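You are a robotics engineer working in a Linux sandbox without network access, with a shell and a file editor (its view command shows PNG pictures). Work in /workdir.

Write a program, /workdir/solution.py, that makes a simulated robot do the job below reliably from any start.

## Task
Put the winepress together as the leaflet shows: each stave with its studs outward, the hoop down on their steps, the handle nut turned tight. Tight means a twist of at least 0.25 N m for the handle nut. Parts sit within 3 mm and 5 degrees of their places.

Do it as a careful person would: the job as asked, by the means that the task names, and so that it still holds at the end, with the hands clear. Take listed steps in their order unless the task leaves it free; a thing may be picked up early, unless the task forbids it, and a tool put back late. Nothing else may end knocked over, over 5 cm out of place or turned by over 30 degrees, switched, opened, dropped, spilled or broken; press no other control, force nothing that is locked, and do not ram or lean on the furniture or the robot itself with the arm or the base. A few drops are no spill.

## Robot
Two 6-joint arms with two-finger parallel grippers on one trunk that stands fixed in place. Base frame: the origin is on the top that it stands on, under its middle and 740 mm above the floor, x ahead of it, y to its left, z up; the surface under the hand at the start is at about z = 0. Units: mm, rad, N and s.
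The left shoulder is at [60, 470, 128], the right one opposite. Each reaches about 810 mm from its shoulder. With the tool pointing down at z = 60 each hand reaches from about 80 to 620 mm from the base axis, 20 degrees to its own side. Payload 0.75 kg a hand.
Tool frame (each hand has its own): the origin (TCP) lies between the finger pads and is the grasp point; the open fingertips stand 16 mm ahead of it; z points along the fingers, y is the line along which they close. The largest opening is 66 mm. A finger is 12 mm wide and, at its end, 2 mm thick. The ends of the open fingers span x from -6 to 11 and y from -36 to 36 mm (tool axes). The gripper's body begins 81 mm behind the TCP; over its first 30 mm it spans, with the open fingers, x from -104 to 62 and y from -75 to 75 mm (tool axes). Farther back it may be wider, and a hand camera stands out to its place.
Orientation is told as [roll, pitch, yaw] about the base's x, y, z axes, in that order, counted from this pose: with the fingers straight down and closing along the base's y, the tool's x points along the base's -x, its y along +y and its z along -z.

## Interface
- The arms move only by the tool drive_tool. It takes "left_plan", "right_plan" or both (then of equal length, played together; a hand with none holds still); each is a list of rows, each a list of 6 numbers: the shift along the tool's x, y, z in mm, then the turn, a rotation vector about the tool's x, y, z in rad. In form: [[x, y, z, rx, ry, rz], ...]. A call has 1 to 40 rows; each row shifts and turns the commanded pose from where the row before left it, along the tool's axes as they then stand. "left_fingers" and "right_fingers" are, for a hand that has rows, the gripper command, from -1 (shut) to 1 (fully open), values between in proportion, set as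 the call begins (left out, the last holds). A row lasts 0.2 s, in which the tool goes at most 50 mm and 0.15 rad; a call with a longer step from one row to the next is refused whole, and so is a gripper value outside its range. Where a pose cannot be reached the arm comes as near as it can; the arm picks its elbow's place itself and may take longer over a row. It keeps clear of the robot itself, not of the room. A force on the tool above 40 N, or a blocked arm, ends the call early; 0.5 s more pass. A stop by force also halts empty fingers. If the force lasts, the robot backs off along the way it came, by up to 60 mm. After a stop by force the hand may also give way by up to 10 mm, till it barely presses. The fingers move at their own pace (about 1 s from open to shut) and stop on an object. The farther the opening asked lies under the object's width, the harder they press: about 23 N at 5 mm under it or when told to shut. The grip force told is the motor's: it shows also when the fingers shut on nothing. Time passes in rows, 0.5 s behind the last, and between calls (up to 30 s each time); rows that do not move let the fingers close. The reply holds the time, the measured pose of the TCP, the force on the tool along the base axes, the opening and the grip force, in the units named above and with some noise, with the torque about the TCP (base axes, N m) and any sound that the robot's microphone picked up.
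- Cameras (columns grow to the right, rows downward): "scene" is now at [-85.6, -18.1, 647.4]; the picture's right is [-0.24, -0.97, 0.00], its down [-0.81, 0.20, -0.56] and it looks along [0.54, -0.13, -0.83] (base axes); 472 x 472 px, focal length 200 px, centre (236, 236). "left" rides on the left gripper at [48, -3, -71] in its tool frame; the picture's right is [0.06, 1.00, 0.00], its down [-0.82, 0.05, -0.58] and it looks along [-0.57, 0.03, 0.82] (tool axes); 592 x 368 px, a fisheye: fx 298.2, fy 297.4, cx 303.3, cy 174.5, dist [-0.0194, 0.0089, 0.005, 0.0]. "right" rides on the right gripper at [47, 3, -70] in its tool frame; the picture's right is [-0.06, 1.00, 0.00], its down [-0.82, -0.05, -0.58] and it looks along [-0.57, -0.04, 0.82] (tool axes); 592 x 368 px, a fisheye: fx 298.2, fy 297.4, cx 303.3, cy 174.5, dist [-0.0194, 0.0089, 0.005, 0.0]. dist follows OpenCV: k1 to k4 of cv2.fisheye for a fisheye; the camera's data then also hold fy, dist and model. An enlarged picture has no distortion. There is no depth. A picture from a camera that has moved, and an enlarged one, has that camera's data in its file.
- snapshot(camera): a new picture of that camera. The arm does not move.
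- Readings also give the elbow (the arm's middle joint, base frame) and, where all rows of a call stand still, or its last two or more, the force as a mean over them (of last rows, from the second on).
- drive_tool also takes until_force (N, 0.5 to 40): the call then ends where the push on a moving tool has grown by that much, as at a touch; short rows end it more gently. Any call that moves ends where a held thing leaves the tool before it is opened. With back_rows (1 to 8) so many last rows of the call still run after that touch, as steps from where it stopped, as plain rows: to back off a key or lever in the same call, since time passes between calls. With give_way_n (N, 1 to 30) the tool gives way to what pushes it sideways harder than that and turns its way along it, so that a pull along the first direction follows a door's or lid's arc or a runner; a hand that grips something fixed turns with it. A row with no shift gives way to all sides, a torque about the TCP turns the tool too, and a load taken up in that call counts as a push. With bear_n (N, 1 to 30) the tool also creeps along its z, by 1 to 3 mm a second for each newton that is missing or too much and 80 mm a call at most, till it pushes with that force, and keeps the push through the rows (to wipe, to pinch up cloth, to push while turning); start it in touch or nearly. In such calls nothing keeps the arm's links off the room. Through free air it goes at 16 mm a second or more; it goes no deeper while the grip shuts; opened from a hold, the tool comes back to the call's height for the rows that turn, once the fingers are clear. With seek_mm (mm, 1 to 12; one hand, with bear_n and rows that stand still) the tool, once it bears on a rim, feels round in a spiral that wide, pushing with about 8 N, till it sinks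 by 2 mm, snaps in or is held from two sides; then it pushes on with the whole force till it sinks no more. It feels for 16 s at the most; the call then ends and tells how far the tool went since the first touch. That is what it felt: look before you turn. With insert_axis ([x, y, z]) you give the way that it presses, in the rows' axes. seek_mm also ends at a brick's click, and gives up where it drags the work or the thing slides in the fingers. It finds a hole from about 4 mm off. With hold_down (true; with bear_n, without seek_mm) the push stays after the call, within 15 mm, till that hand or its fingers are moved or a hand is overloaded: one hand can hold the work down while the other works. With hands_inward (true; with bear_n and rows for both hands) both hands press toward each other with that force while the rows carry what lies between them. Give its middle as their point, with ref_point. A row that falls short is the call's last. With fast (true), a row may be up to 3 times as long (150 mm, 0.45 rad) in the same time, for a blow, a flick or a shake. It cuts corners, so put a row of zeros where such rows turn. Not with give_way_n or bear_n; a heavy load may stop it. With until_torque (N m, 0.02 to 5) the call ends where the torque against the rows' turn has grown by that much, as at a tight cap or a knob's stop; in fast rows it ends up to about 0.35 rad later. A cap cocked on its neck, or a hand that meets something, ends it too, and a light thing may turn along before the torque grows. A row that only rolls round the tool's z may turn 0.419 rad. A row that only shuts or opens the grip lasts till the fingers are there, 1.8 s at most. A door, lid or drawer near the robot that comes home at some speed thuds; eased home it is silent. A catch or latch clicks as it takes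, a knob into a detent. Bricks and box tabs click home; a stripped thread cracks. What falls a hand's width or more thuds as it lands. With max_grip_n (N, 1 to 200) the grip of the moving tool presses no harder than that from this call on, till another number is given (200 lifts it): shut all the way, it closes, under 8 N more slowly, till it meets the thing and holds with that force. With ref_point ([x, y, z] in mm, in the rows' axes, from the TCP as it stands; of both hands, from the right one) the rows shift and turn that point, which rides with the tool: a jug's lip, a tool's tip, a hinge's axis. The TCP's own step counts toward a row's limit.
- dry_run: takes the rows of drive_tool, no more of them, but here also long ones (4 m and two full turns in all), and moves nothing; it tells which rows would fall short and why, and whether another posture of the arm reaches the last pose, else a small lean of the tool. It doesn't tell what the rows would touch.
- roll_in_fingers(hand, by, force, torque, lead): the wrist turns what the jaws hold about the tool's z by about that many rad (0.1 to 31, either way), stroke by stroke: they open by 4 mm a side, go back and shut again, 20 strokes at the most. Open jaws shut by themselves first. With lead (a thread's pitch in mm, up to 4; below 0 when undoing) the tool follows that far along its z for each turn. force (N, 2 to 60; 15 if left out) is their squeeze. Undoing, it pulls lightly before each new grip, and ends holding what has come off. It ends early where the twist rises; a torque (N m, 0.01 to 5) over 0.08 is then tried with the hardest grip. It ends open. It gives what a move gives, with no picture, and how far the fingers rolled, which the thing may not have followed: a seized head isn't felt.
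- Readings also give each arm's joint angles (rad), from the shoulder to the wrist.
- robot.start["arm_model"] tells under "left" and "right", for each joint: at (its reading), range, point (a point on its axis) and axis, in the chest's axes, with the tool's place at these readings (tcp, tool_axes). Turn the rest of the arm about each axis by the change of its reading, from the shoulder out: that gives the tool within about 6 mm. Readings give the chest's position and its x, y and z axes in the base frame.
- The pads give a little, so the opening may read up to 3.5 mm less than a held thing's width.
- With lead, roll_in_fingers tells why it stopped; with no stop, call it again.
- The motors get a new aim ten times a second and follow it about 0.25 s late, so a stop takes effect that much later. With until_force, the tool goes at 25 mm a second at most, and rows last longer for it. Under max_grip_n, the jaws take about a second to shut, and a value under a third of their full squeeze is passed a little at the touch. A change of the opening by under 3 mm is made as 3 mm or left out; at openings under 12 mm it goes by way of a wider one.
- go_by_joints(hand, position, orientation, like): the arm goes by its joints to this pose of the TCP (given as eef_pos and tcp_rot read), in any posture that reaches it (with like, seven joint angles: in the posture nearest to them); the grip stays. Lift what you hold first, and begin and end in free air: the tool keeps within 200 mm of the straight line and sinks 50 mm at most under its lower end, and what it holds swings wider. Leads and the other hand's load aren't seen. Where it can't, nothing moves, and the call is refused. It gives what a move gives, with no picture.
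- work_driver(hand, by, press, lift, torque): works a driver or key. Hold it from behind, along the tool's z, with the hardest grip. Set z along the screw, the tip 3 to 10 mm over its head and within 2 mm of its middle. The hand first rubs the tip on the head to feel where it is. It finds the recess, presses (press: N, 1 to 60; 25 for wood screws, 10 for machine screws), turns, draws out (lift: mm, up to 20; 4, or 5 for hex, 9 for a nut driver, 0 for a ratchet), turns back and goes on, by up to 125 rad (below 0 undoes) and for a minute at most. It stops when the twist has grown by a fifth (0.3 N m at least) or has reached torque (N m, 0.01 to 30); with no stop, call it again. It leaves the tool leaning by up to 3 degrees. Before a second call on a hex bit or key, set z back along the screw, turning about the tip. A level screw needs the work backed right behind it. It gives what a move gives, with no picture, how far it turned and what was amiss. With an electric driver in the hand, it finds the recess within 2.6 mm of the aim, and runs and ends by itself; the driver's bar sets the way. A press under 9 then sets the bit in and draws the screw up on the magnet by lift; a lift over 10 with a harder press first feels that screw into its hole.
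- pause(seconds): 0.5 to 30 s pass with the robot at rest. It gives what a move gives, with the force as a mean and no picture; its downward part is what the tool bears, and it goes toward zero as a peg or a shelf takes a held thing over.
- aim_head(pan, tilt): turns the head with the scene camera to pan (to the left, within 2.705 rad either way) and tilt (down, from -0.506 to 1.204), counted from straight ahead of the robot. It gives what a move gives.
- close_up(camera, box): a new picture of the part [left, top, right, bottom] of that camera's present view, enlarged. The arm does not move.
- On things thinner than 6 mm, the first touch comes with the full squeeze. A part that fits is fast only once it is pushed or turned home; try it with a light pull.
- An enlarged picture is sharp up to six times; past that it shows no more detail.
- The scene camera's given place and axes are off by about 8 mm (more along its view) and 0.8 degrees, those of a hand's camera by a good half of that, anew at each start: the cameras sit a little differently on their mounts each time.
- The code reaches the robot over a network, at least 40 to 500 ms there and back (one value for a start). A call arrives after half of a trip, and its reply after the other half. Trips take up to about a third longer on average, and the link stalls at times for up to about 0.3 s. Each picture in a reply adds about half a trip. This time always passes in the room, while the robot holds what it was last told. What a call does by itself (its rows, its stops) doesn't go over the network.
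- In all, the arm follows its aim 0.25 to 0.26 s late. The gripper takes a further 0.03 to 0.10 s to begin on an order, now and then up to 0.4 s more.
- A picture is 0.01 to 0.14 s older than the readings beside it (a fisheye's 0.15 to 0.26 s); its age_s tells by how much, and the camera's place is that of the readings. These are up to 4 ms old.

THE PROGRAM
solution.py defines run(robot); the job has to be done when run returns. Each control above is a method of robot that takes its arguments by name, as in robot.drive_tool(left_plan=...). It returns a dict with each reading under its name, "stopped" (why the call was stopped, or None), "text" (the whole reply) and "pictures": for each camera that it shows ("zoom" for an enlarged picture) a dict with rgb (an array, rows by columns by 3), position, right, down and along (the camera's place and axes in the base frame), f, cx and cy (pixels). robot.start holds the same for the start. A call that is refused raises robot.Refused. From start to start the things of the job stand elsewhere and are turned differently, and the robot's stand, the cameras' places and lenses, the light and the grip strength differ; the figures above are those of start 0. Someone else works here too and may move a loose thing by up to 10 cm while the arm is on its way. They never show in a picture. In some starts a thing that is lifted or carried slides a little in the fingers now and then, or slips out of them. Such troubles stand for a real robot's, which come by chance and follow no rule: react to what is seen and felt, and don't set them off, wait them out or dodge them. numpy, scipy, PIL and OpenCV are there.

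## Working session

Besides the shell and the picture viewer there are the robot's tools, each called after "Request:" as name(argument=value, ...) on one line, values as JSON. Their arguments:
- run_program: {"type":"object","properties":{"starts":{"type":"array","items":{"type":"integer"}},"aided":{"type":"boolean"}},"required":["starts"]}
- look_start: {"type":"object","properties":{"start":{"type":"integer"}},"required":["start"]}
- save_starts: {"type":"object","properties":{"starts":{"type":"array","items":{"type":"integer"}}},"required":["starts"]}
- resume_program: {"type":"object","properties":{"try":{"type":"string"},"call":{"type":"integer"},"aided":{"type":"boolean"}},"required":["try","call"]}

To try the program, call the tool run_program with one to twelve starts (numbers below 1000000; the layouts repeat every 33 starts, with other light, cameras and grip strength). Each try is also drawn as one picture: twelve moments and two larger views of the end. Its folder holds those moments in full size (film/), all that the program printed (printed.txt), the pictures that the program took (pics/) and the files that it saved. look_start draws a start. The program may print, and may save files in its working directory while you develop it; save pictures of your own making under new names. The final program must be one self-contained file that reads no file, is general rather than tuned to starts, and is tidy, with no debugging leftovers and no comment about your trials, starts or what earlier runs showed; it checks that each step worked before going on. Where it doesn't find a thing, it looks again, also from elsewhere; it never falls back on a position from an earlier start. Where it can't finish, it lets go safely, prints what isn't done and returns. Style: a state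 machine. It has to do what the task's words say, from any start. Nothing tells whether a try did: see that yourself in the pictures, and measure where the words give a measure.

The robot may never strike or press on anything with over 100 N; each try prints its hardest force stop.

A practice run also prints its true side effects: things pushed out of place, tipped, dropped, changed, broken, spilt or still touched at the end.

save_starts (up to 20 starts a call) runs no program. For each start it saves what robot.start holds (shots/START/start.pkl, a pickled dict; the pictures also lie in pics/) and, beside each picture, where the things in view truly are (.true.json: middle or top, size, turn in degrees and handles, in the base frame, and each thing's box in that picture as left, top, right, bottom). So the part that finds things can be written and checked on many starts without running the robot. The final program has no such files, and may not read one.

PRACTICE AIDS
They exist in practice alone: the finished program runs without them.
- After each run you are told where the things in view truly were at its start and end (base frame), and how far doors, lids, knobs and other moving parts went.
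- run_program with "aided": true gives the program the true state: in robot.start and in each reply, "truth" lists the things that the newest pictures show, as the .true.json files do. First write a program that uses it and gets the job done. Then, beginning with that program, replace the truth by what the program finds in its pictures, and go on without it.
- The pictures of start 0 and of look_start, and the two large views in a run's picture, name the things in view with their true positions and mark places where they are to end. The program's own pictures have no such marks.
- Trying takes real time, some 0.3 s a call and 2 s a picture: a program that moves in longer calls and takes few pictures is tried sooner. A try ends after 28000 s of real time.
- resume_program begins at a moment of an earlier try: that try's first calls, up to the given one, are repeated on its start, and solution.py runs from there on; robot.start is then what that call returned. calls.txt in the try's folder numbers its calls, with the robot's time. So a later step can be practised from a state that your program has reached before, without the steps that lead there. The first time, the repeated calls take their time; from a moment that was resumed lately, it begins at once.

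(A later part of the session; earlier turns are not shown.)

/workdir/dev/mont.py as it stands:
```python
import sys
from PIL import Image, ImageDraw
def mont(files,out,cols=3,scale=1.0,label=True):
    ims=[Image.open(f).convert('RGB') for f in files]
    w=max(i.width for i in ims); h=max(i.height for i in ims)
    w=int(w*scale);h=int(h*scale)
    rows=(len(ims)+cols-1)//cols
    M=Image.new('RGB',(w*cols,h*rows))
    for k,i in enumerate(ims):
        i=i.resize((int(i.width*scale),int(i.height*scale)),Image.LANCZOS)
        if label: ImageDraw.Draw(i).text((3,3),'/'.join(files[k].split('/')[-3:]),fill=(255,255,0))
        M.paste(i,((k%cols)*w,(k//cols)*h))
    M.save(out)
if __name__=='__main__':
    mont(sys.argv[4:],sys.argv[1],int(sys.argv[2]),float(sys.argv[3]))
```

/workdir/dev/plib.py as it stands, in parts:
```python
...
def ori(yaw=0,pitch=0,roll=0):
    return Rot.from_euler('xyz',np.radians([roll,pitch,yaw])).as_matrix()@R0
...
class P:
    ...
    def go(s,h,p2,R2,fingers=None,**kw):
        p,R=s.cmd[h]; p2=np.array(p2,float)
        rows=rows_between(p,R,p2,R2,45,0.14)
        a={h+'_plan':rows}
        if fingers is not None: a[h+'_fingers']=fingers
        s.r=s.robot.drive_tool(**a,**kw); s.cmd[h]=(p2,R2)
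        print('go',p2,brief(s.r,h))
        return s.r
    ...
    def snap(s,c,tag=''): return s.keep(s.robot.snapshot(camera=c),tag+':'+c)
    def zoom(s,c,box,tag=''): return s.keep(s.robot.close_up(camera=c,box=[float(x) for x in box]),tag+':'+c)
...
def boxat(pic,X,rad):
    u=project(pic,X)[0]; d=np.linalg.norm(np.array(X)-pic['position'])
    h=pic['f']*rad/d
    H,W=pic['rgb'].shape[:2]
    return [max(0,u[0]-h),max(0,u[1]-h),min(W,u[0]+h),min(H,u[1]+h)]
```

View /workdir/tmp/m.png

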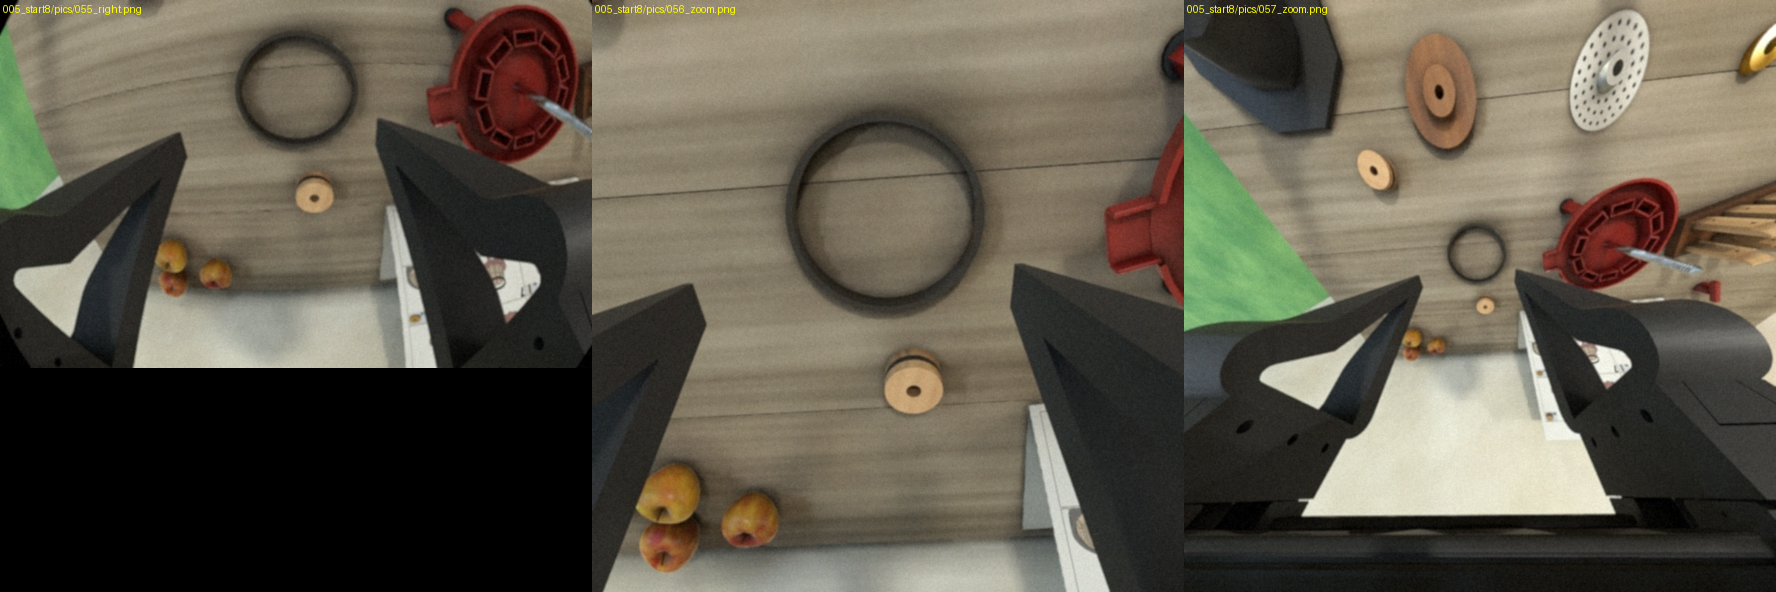

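Request:
run_program(starts=[8], aided=true)

```text
start 8: the program ran to its end; ended at 31 s after 33 calls; force stops 0; side effects: none; picture: runs/006_start8/film.png
truly, at the start (base frame, mm): press pan middle [367.0, 51.0, 100.0], turned 14.0 degrees; stave middle [328.0, 466.0, 62.0], turned -70.0 degrees; stave middle [344.0, 421.0, 62.0], turned -70.0 degrees; stave middle [361.0, 376.0, 62.0], turned -70.0 degrees; stave middle [377.0, 331.0, 62.0], turned -70.0 degrees; stave middle [393.0, 285.0, 62.0], turned -70.0 degrees; stave middle [281.0, 449.0, 62.0], turned -70.0 degrees; stave middle [297.0, 404.0, 62.0], turned -70.0 degrees; stave middle [314.0, 359.0, 62.0], turned -70.0 degrees; stave middle [330.0, 314.0, 62.0], turned -70.0 degrees; stave middle [346.0, 268.0, 62.0], turned -70.0 degrees; hoop middle [387.0, -201.0, 9.0], turned -80.0 degrees; drain disc middle [143.0, 10.0, 11.0], turned -12.0 degrees; pressing plate middle [150.0, -233.0, 15.0], turned 10.0 degrees; spacer block middle [223.0, -364.0, 15.0], turned 64.0 degrees; spacer block middle [530.0, -187.0, 15.0], turned 165.0 degrees
truly, at the end (base frame, mm): press pan middle [367.0, 51.0, 100.0], turned 14.0 degrees; stave middle [328.0, 466.0, 62.0], turned -70.0 degrees; stave middle [344.0, 421.0, 62.0], turned -70.0 degrees; stave middle [361.0, 376.0, 62.0], turned -70.0 degrees; stave middle [377.0, 331.0, 62.0], turned -70.0 degrees; stave middle [393.0, 285.0, 62.0], turned -70.0 degrees; stave middle [281.0, 449.0, 62.0], turned -70.0 degrees; stave middle [297.0, 404.0, 62.0], turned -70.0 degrees; stave middle [314.0, 359.0, 62.0], turned -70.0 degrees; stave middle [330.0, 314.0, 62.0], turned -70.0 degrees; stave middle [346.0, 268.0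, 62.0], turned -70.0 degrees; hoop middle [387.0, -201.0, 9.0], turned -80.0 degrees; drain disc middle [143.0, 10.0, 11.0], turned -12.0 degrees; pressing plate middle [150.0, -233.0, 15.0], turned 10.0 degrees; spacer block middle [223.0, -364.0, 15.0], turned 64.0 degrees; spacer block middle [530.0, -187.0, 15.0], turned 165.0 degrees
 g=0.0 q=[0.862, -0.595, 0.0, 2.349, 1.812, 0.162, -1.26] st=None
go [ 267.99610576 -141.20972915  330.        ] t=7.4 p=[277.0, -166.8, 324.8] rot=[1.399, 0.578, -0.646] F=[-0.9, 1.5, 1.0] T=[-0.02, 0.07, -0.23] o=66.0 g=0.0 q=[0.869, -0.593, 0.0, 2.354, 1.859, 0.157, 0.269] st=None
go [ 267.99610576 -141.20972915  330.        ] t=12.8 p=[278.1, -167.4, 324.2] rot=[-1.398, -0.578, 2.494] F=[1.0, -0.3, 0.8] T=[-0.02, -0.08, 0.09] o=66.0 g=0.1 q=[0.866, -0.592, 0.0, 2.354, 1.855, 0.159, -2.869] st=None
go [ 267.99610576 -141.20972915  330.        ] t=14.3 p=[278.4, -167.4, 324.6] rot=[-1.402, -0.577, 2.496] F=[3.0, 1.4, 1.9] T=[0.01, -0.12, 0.28] o=13.3 g=0.2 q=[0.866, -0.592, 0.0, 2.354, 1.881, 0.159, -2.894] st=None
go [ 267.99610576 -141.20972915  330.        ] t=15.1 p=[278.4, -167.4, 324.4] rot=[-1.402, -0.577, 2.494] F=[3.2, 1.8, 2.7] T=[0.04, -0.1, 0.25] o=13.3 g=0.0 q=[0.866, -0.592, 0.0, 2.356, 1.881, 0.159, -2.894] st=None
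go [ 330. -300.  330.] t=18.1 p=[342.9, -321.9, 349.8] rot=[-0.143, -0.557, 0.991] F=[-7.1, -0.6, -9.0] T=[-0.02, -0.26, -0.05] o=66.0 g=0.0 q=[0.361, -0.426, 0.0, 1.686, 0.199, 1.344, -0.581] st=None
go [290. 130. 260.] t=19.9 p=[288.8, 132.5, 253.1] rot=[0.007, 0.01, -0.695] F=[-5.9, 9.3, -5.9] T=[0.15, 0.26, 0.02] o=66.0 g=0.0 q=[0.977, 0.183, 0.0, 1.251, -0.003, 1.719, 0.281] st=None
go [240. 250. 200.] t=21.6 p=[242.3, 249.9, 194.6] rot=[0.014, -0.515, -1.061] F=[3.8, -4.3, 2.4] T=[0.19, 0.05, -0.03] o=66.0 g=0.1 q=[0.801, -0.555, 0.0, 2.279, 0.141, 0.918, -0.314] st=None
go [300. 300. 200.] t=23.4 p=[297.9, 300.2, 194.1] rot=[-0.002, -0.003, -1.22] F=[-6.8, 4.7, -5.0] T=[-0.19, -0.06, 0.0] o=66.0 g=0.0 q=[0.618, -0.215, 0.0, 1.918, 0.003, 1.436, -0.604] st=None
go [340. 440. 190.] t=24.8 p=[339.0, 439.7, 186.8] rot=[-0.002, -0.001, -1.22] F=[-1.3, -0.2, 2.3] T=[0.15, 0.29, -0.01] o=66.0 g=0.0 q=[0.106, -0.246, 0.0, 1.974, 0.002, 1.415, -1.115] st=None
go [250. 520. 150.] t=26.5 p=[252.0, 520.1, 146.4] rot=[0.014, -0.609, -1.232] F=[2.0, 1.4, 2.6] T=[0.28, -0.01, 0.07] o=66.0 g=0.1 q=[-0.801, -0.387, 0.0, 2.361, 0.546, 1.47, -2.171] st=None
go [300. 500. 260.] t=29.4 p=[298.8, 499.4, 252.2] rot=[-0.009, 0.0, -0.002] F=[-5.6, -0.5, -6.5] T=[-0.06, -0.31, -0.02] o=66.0 g=0.1 q=[-0.129, -0.387, 0.0, 1.88, 0.009, 1.653, -0.131] st=None
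go [470. 380. 200.] t=31.0 p=[468.1, 380.2, 193.1] rot=[-0.005, 0.009, -0.005] F=[-10.6, 2.7, -3.9] T=[-0.14, -0.03, -0.04] o=66.0 g=0.2 q=[0.213, 0.206, 0.0, 1.419, 0.007, 1.524, 0.208] st=None
```

```bash
cd /workdir; d=runs/006_start8/pics; ls $d/*.png | wc -l; python3 dev/mont.py tmp/m.png 3 1 $(ls $d/*zoom.png | sed -n 1,6p); python3 dev/mont.py tmp/m2.png 3 1 $(ls $d/*zoom.png | sed -n 7,20p) $(ls $d/*left.png | tail -2)
```

```text
22
```

View /workdir/tmp/m.png

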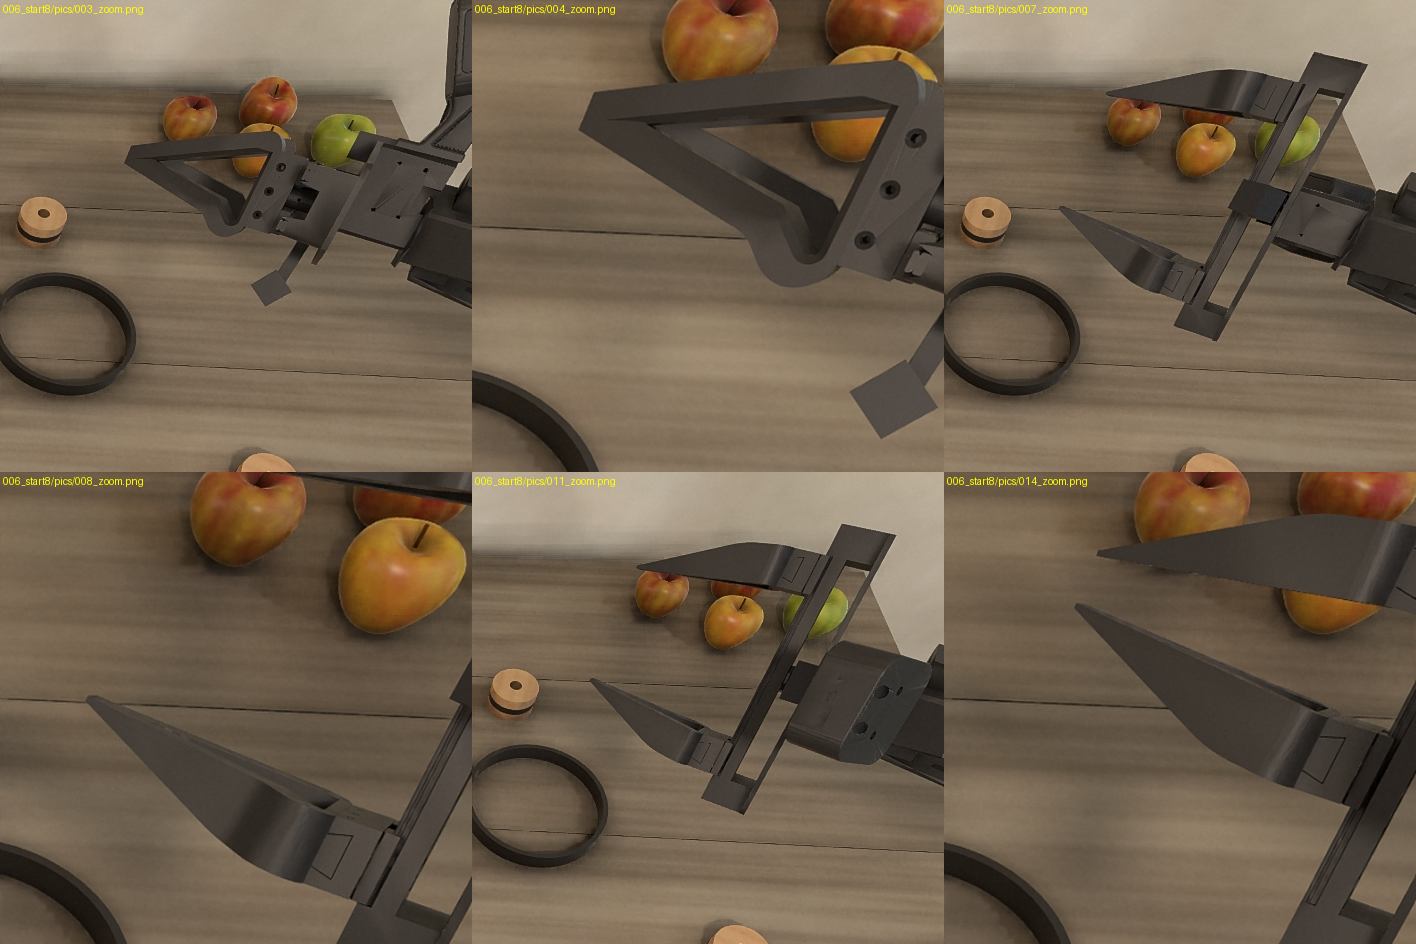

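View /workdir/tmp/m2.png

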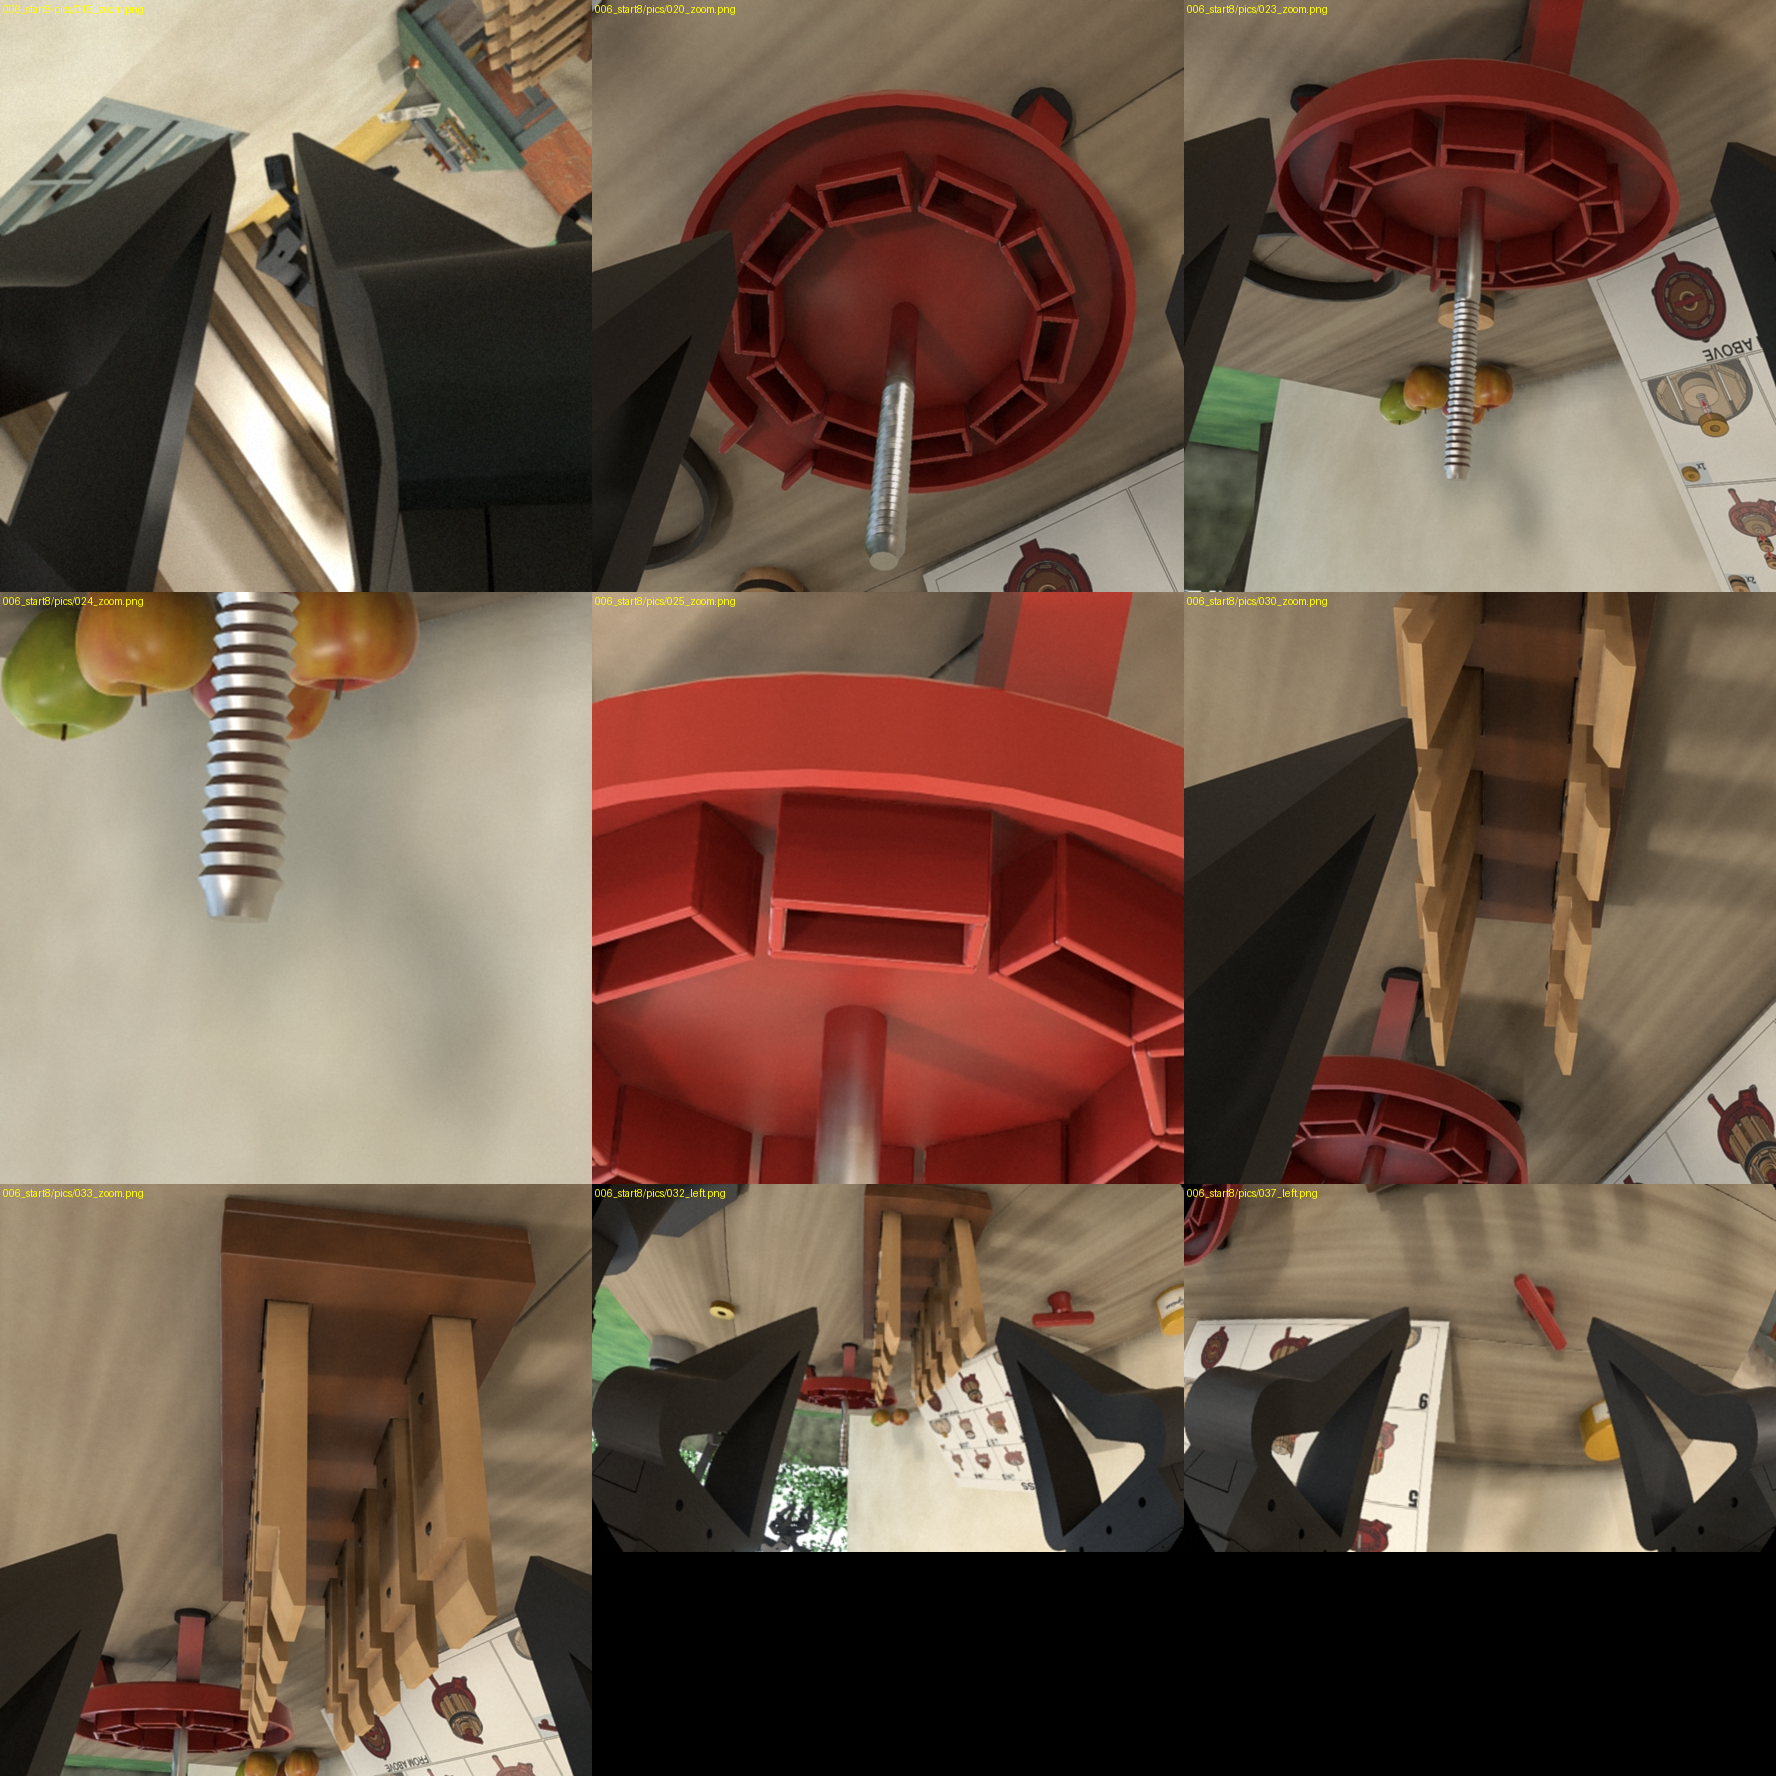

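```bash
cd /workdir; cat > dev/p3.py <<'E'
def run(robot):
    a=P(robot)
    sc=robot.start['pictures']['scene']
    t=[t for t in robot.start['truth'] if t['name']=='press pan'][0]
    y=np.radians(t['yaw']); c=np.array(t['centre'][:2])+5*np.array([-np.sin(y),np.cos(y)])
    a.go('right',[300,-470,330],ori())
    p=a.snap('scene')
    for box in [[0,0,472,472]]: pass
    Y=-60
    a.go('left',[c[0],c[1],250],ori(yaw=Y))
    p=a.snap('left','pan')
    a.zoom('left',[150,0,450,200],'pan')
    a.go('left',[c[0],c[1],170],ori(yaw=Y))
    a.zoom('left',[150,0,450,200],'pan')
    a.go('left',[c[0],c[1],170],ori(yaw=Y),fingers=-1)
    a.go('left',[c[0],c[1],170],ori(yaw=Y))
    a.zoom('left',[150,0,450,200],'pan')
    for z in (175,180,185,190,200,210,200):
        a.go('left',[c[0],c[1],z],ori(yaw=Y))
    a.zoom('scene',boxat(sc,[c[0],c[1],100],150),'lift')
    a.go('left',[c[0]+30,c[1]-60,200],ori(yaw=Y-45))
    a.zoom('scene',boxat(sc,[c[0],c[1],100],150),'lift')
    a.go('left',[c[0]+30,c[1]-60,170],ori(yaw=Y-45))
    a.go('left',[c[0]+30,c[1]-60,170],ori(yaw=Y-45),fingers=1)
    a.go('left',[c[0]+30,c[1]-60,280],ori(yaw=Y-45))
    a.go('left',[300,400,330],ori())
    a.snap('scene')
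E
cat dev/plib.py dev/p3.py > solution.py; python3 - <<'E'
import json,numpy as np
for s in range(33):
    th=json.load(open(f'/workdir/shots/{s}/pics/000_scene.true.json'))['things']
    p=[t for t in th if t['name']=='press pan'][0]['centre']
    print(s,int(np.hypot(p[0]-60,p[1]-470)),int(np.hypot(p[0]-60,p[1]+470)),end=' | ')
E
```

```text
0 709 457 | 1 541 567 | 2 525 455 | 3 475 570 | 4 533 553 | 5 659 414 | 6 618 446 | 7 507 571 | 8 519 604 | 9 534 546 | 10 545 438 | 11 420 677 | 12 439 551 | 13 571 521 | 14 542 524 | 15 602 548 | 16 488 501 | 17 672 438 | 18 470 582 | 19 543 478 | 20 474 530 | 21 555 486 | 22 573 510 | 23 426 537 | 24 526 551 | 25 410 691 | 26 488 594 | 27 473 577 | 28 523 612 | 29 564 559 | 30 558 452 | 31 584 504 | 32 569 490 | 
```

Request:
run_program(starts=[12], aided=true)

```text
start 12: the program ran to its end; ended at 27 s after 25 calls; force stops 0; side effects: none; picture: runs/007_start12/film.png
truly, at the start (base frame, mm): press pan middle [215.0, 59.0, 100.0], turned 105.0 degrees; stave middle [395.0, 421.0, 62.0], turned -90.0 degrees; stave middle [395.0, 373.0, 62.0], turned -90.0 degrees; stave middle [395.0, 325.0, 62.0], turned -90.0 degrees; stave middle [395.0, 277.0, 62.0], turned -90.0 degrees; stave middle [395.0, 229.0, 62.0], turned -90.0 degrees; stave middle [345.0, 421.0, 62.0], turned -90.0 degrees; stave middle [345.0, 373.0, 62.0], turned -90.0 degrees; stave middle [345.0, 325.0, 62.0], turned -90.0 degrees; stave middle [345.0, 277.0, 62.0], turned -90.0 degrees; stave middle [345.0, 229.0, 62.0], turned -90.0 degrees; hoop middle [462.0, -181.0, 9.0], turned -77.0 degrees; drain disc middle [213.0, -164.0, 11.0], turned 4.0 degrees; pressing plate middle [143.0, -323.0, 15.0], turned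 -54.0 degrees; spacer block middle [326.0, -340.0, 15.0], turned -151.0 degrees; spacer block middle [441.0, -380.0, 15.0], turned -78.0 degrees
truly, at the end (base frame, mm): press pan middle [215.0, 59.0, 100.0], turned 105.0 degrees; stave middle [395.0, 421.0, 62.0], turned -90.0 degrees; stave middle [395.0, 373.0, 62.0], turned -90.0 degrees; stave middle [395.0, 325.0, 62.0], turned -90.0 degrees; stave middle [395.0, 277.0, 62.0], turned -90.0 degrees; stave middle [395.0, 229.0, 62.0], turned -90.0 degrees; stave middle [345.0, 421.0, 62.0], turned -90.0 degrees; stave middle [345.0, 373.0, 62.0], turned -90.0 degrees; stave middle [345.0, 325.0, 62.0], turned -90.0 degrees; stave middle [345.0, 277.0, 62.0], turned -90.0 degrees; stave middle [345.0, 229.0, 62.0], turned -90.0 degrees; hoop middle [462.0, -181.0, 9.0], turned -77.0 degrees; drain disc middle [213.0, -164.0, 11.0], turned 4.0 degrees; pressing plate middle [143.0, -323.0, 15.0], turned -54.0 degrees; spacer block middle [326.0, -340.0, 15.0], turned -151.0 degrees; spacer block middle [441.0, -380.0, 15.0], turned -78.0 degrees
7, 0.0, 1.389, -0.023, 1.468, 0.187] st=None
go [210.17037087  57.70590477 180.        ] t=11.2 p=[217.0, 58.8, 164.0] rot=[0.024, 0.011, -1.037] F=[-1.9, 9.8, -14.3] T=[-0.31, -0.2, -0.03] o=11.8 g=22.0 q=[1.215, 0.298, 0.0, 1.384, -0.021, 1.475, 0.18] st=None
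go [210.17037087  57.70590477 185.        ] t=12.1 p=[216.1, 59.8, 167.4] rot=[0.023, 0.023, -1.04] F=[-2.3, 11.0, -17.2] T=[-0.37, -0.15, -0.06] o=11.8 g=22.0 q=[1.215, 0.3, 0.0, 1.372, -0.019, 1.496, 0.176] st=None
go [210.17037087  57.70590477 190.        ] t=13.0 p=[215.6, 61.0, 170.2] rot=[0.023, 0.029, -1.04] F=[-2.7, 11.1, -17.3] T=[-0.36, -0.08, -0.03] o=11.8 g=21.9 q=[1.215, 0.3, 0.0, 1.361, -0.017, 1.513, 0.175] st=None
go [210.17037087  57.70590477 200.        ] t=13.9 p=[215.0, 62.1, 176.9] rot=[0.023, 0.038, -1.042] F=[-3.1, 10.8, -19.0] T=[-0.33, -0.04, -0.04] o=11.8 g=22.0 q=[1.215, 0.3, 0.0, 1.339, -0.016, 1.545, 0.173] st=None
go [210.17037087  57.70590477 210.        ] t=14.9 p=[214.9, 62.1, 185.9] rot=[0.024, 0.043, -1.04] F=[-3.4, 14.5, -18.9] T=[-0.25, -0.02, -0.08] o=11.8 g=21.8 q=[1.215, 0.302, 0.0, 1.307, -0.016, 1.581, 0.173] st=None
go [210.17037087  57.70590477 200.        ] t=15.8 p=[214.9, 62.2, 186.1] rot=[0.022, 0.04, -1.04] F=[4.0, -5.1, 6.4] T=[0.29, 0.27, -0.05] o=11.4 g=22.0 q=[1.215, 0.298, 0.0, 1.311, -0.016, 1.576, 0.173] st=None
go [240.17037087  -2.29409523 200.        ] t=18.1 p=[227.7, 22.7, 189.8] rot=[0.011, 0.019, -1.534] F=[-3.6, 11.1, -5.6] T=[-0.3, 0.03, -0.03] o=0.0 g=15.8 q=[1.218, 0.438, 0.0, 1.084, -0.016, 1.637, -0.318] st=stopped in row 4 (left hand): the held thing left the tool; the commanded pose is now the measured one
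go [240.17037087  -2.29409523 170.        ] t=19.5 p=[228.0, 22.1, 160.9] rot=[0.011, 0.016, -1.536] F=[3.8, -10.8, 3.2] T=[0.23, 0.11, 0.03] o=0.0 g=15.8 q=[1.218, 0.436, 0.0, 1.18, -0.016, 1.538, -0.318] st=None
go [240.17037087  -2.29409523 170.        ] t=21.6 p=[228.2, 21.8, 160.8] rot=[0.012, 0.014, -1.536] F=[-0.5, 1.2, -0.7] T=[-0.29, 0.03, 0.0] o=66.1 g=0.0 q=[1.218, 0.436, 0.0, 1.182, -0.016, 1.534, -0.318] st=None
go [240.17037087  -2.29409523 280.        ] t=23.0 p=[226.6, 22.7, 274.2] rot=[0.014, 0.012, -1.532] F=[-5.2, 18.7, -9.7] T=[-0.17, 0.07, -0.03] o=66.1 g=0.0 q=[1.222, 0.529, 0.0, 0.642, -0.017, 1.979, -0.319] st=None
go [300. 400. 330.] t=26.6 p=[164.4, 424.5, 323.9] rot=[-0.009, -0.017, 0.299] F=[3.6, -2.1, 5.5] T=[0.05, -0.27, 0.04] o=66.1 g=0.0 q=[0.419, -0.74, 0.0, 1.848, -0.005, 2.016, 0.714] st=None
```

```bash
cd /workdir; d=runs/007_start12; cut -c1-200 $d/printed.txt | head -8;  python3 dev/mont.py tmp/m.png 3 0.9 $(ls $d/pics/*zoom.png) $(ls $d/pics/*scene.png | tail -1)
```

```text
go [ 300. -470.  330.] t=0.8 p=[301.6, -470.0, 325.1] rot=[-0.002, 0.005, 0.0] F=[8.8, 0.8, 8.1] T=[-0.02, 0.29, 0.01] o=66.1 g=0.2 q=[0.002, -0.333, 0.0, 1.587, -0.002, 1.895, 0.002] st=None
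go [210.17037087  57.70590477 250.        ] t=3.9 p=[209.1, 57.5, 243.2] rot=[0.012, 0.007, -1.044] F=[-4.4, 12.7, -7.2] T=[-0.28, 0.02, -0.01] o=66.1 g=0.1 q=[1.229, 0.295, 0.0, 1.126, -0.01, 1.731, 
go [210.17037087  57.70590477 170.        ] t=5.8 p=[210.0, 55.3, 165.8] rot=[0.012, 0.007, -1.044] F=[2.2, -4.9, 3.4] T=[0.14, 0.18, -0.02] o=66.1 g=0.1 q=[1.229, 0.297, 0.0, 1.382, -0.01, 1.471, 0.1
go [210.17037087  57.70590477 170.        ] t=7.9 p=[217.1, 58.8, 163.8] rot=[0.024, 0.007, -1.03] F=[3.0, -2.0, 4.2] T=[0.24, 0.03, 0.02] o=11.4 g=22.2 q=[1.216, 0.295, 0.0, 1.389, -0.023, 1.468, 0.1
go [210.17037087  57.70590477 170.        ] t=8.9 p=[217.1, 58.8, 163.8] rot=[0.024, 0.007, -1.03] F=[3.4, -0.6, 3.9] T=[0.23, 0.01, 0.02] o=11.4 g=22.0 q=[1.216, 0.295, 0.0, 1.389, -0.023, 1.468, 0.1
go [210.17037087  57.70590477 175.        ] t=10.2 p=[217.1, 58.8, 163.8] rot=[0.024, 0.007, -1.032] F=[0.4, 3.8, -6.1] T=[-0.37, -0.2, 0.01] o=11.4 g=21.8 q=[1.216, 0.297, 0.0, 1.389, -0.023, 1.468, 
go [210.17037087  57.70590477 180.        ] t=11.2 p=[217.0, 58.8, 164.0] rot=[0.024, 0.011, -1.037] F=[-1.9, 9.8, -14.3] T=[-0.31, -0.2, -0.03] o=11.8 g=22.0 q=[1.215, 0.298, 0.0, 1.384, -0.021, 1.47
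go [210.17037087  57.70590477 185.        ] t=12.1 p=[216.1, 59.8, 167.4] rot=[0.023, 0.023, -1.04] F=[-2.3, 11.0, -17.2] T=[-0.37, -0.15, -0.06] o=11.8 g=22.0 q=[1.215, 0.3, 0.0, 1.372, -0.019, 1.496
```

View /workdir/tmp/m.png

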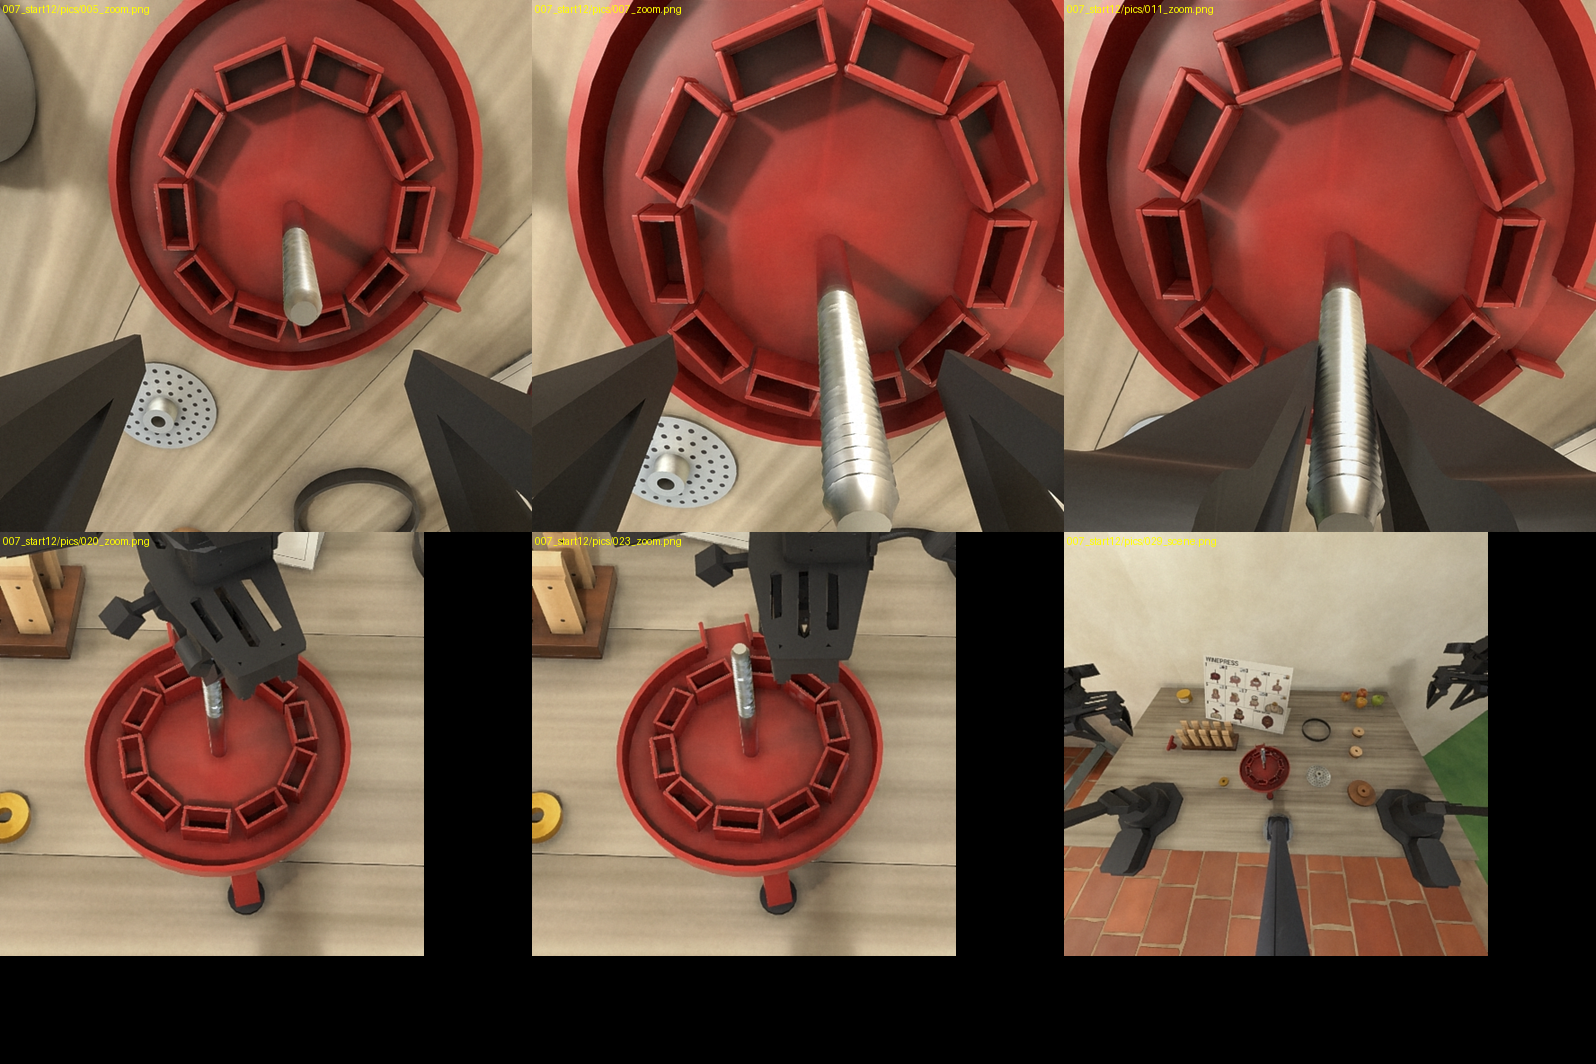

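```bash
cd /workdir
mkdir -p src; cat > src/10_geometry.py <<'E'
# ---------------------------------------------------------------- poses

UP = np.array([0.0, 0.0, 1.0])
TOOL_DOWN = np.diag([-1.0, 1.0, -1.0])


def rot(vector):
    return cv2.Rodrigues(np.asarray(vector, float).reshape(3, 1))[0]


def rotvec(matrix):
    return Rotation.from_matrix(matrix[:3, :3]).as_rotvec()


def rot_z(angle):
    return rot([0.0, 0.0, angle])


def pose(position=(0.0, 0.0, 0.0), matrix=None):
    result = np.eye(4)
    result[:3, 3] = position
    if matrix is not None:
        result[:3, :3] = matrix
    return result


def inverse(frame):
    return pose(-frame[:3, :3].T @ frame[:3, 3], frame[:3, :3].T)


def apply(frame, points):
    return np.asarray(points, float) @ frame[:3, :3].T + frame[:3, 3]


def shifted(frame, shift):
    return pose(frame[:3, 3] + shift, frame[:3, :3])


def raised(frame, height):
    return shifted(frame, height * UP)


def yaw_of(frame):
    return math.atan2(frame[1, 0], frame[0, 0])


def tilt_of(frame):
    return math.acos(np.clip(frame[2, 2], -1.0, 1.0))


def wrap(angle, period=2 * math.pi):
    return (angle + period / 2) % period - period / 2


def unit(vector):
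    vector = np.asarray(vector, float)
    return vector / np.maximum(np.linalg.norm(vector, axis=-1, keepdims=True), 1e-9)


def length(vector):
    return float(np.linalg.norm(vector))


def heading(angle):
    return np.array([math.cos(angle), math.sin(angle), 0.0])


def turn_between(first, second):
    """The shortest rotation that takes one direction into another."""
    axis = np.cross(first, second)
    return rot(unit(axis) * math.atan2(length(axis), float(np.dot(first, second))))
E
python3 - <<'E'
import numpy as np, json
from PIL import Image
# manual measurements from run 004 zooms (scene camera)
def cam(n):
    d=json.load(open(f'/workdir/runs/004_start8/pics/{n:03d}_zoom.json')); return {k:(np.array(v) if isinstance(v,list) else v) for k,v in d.items()}
def back(c,u,v,z):
    d=c['along']+c['right']*(u-c['cx'])/c['f']+c['down']*(v-c['cy'])/c['f']
    return c['position']+d*(z-c['position'][2])/d[2]
c=cam(8)
def m(u,v): return ((u-566)/1.2,v/1.2)
print('tip',back(c,*m(818,42),200))
for z in (55,60,65): print('base',z,back(c,*m(825,281),z))
for z in (0,4): print('foot',back(c,*m(961,492),z),back(c,*m(626,394),z))
E
python3 dev/mont.py tmp/m.png 2 2 runs/004_start8/pics/008_zoom.png runs/006_start8/pics/033_zoom.png
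```

```text
tip [379.78360793  52.71893408 200.        ]
base 55 [387.93215273  53.11905545  55.        ]
base 60 [383.89073694  52.71171904  60.        ]
base 65 [379.84932116  52.30438263  65.        ]
foot [318.69433014 -11.75326855   0.        ] [360.42237424 142.77111048   0.        ]
foot [316.168246   -11.64783777   4.        ] [357.63678733 141.91556875   4.        ]
```

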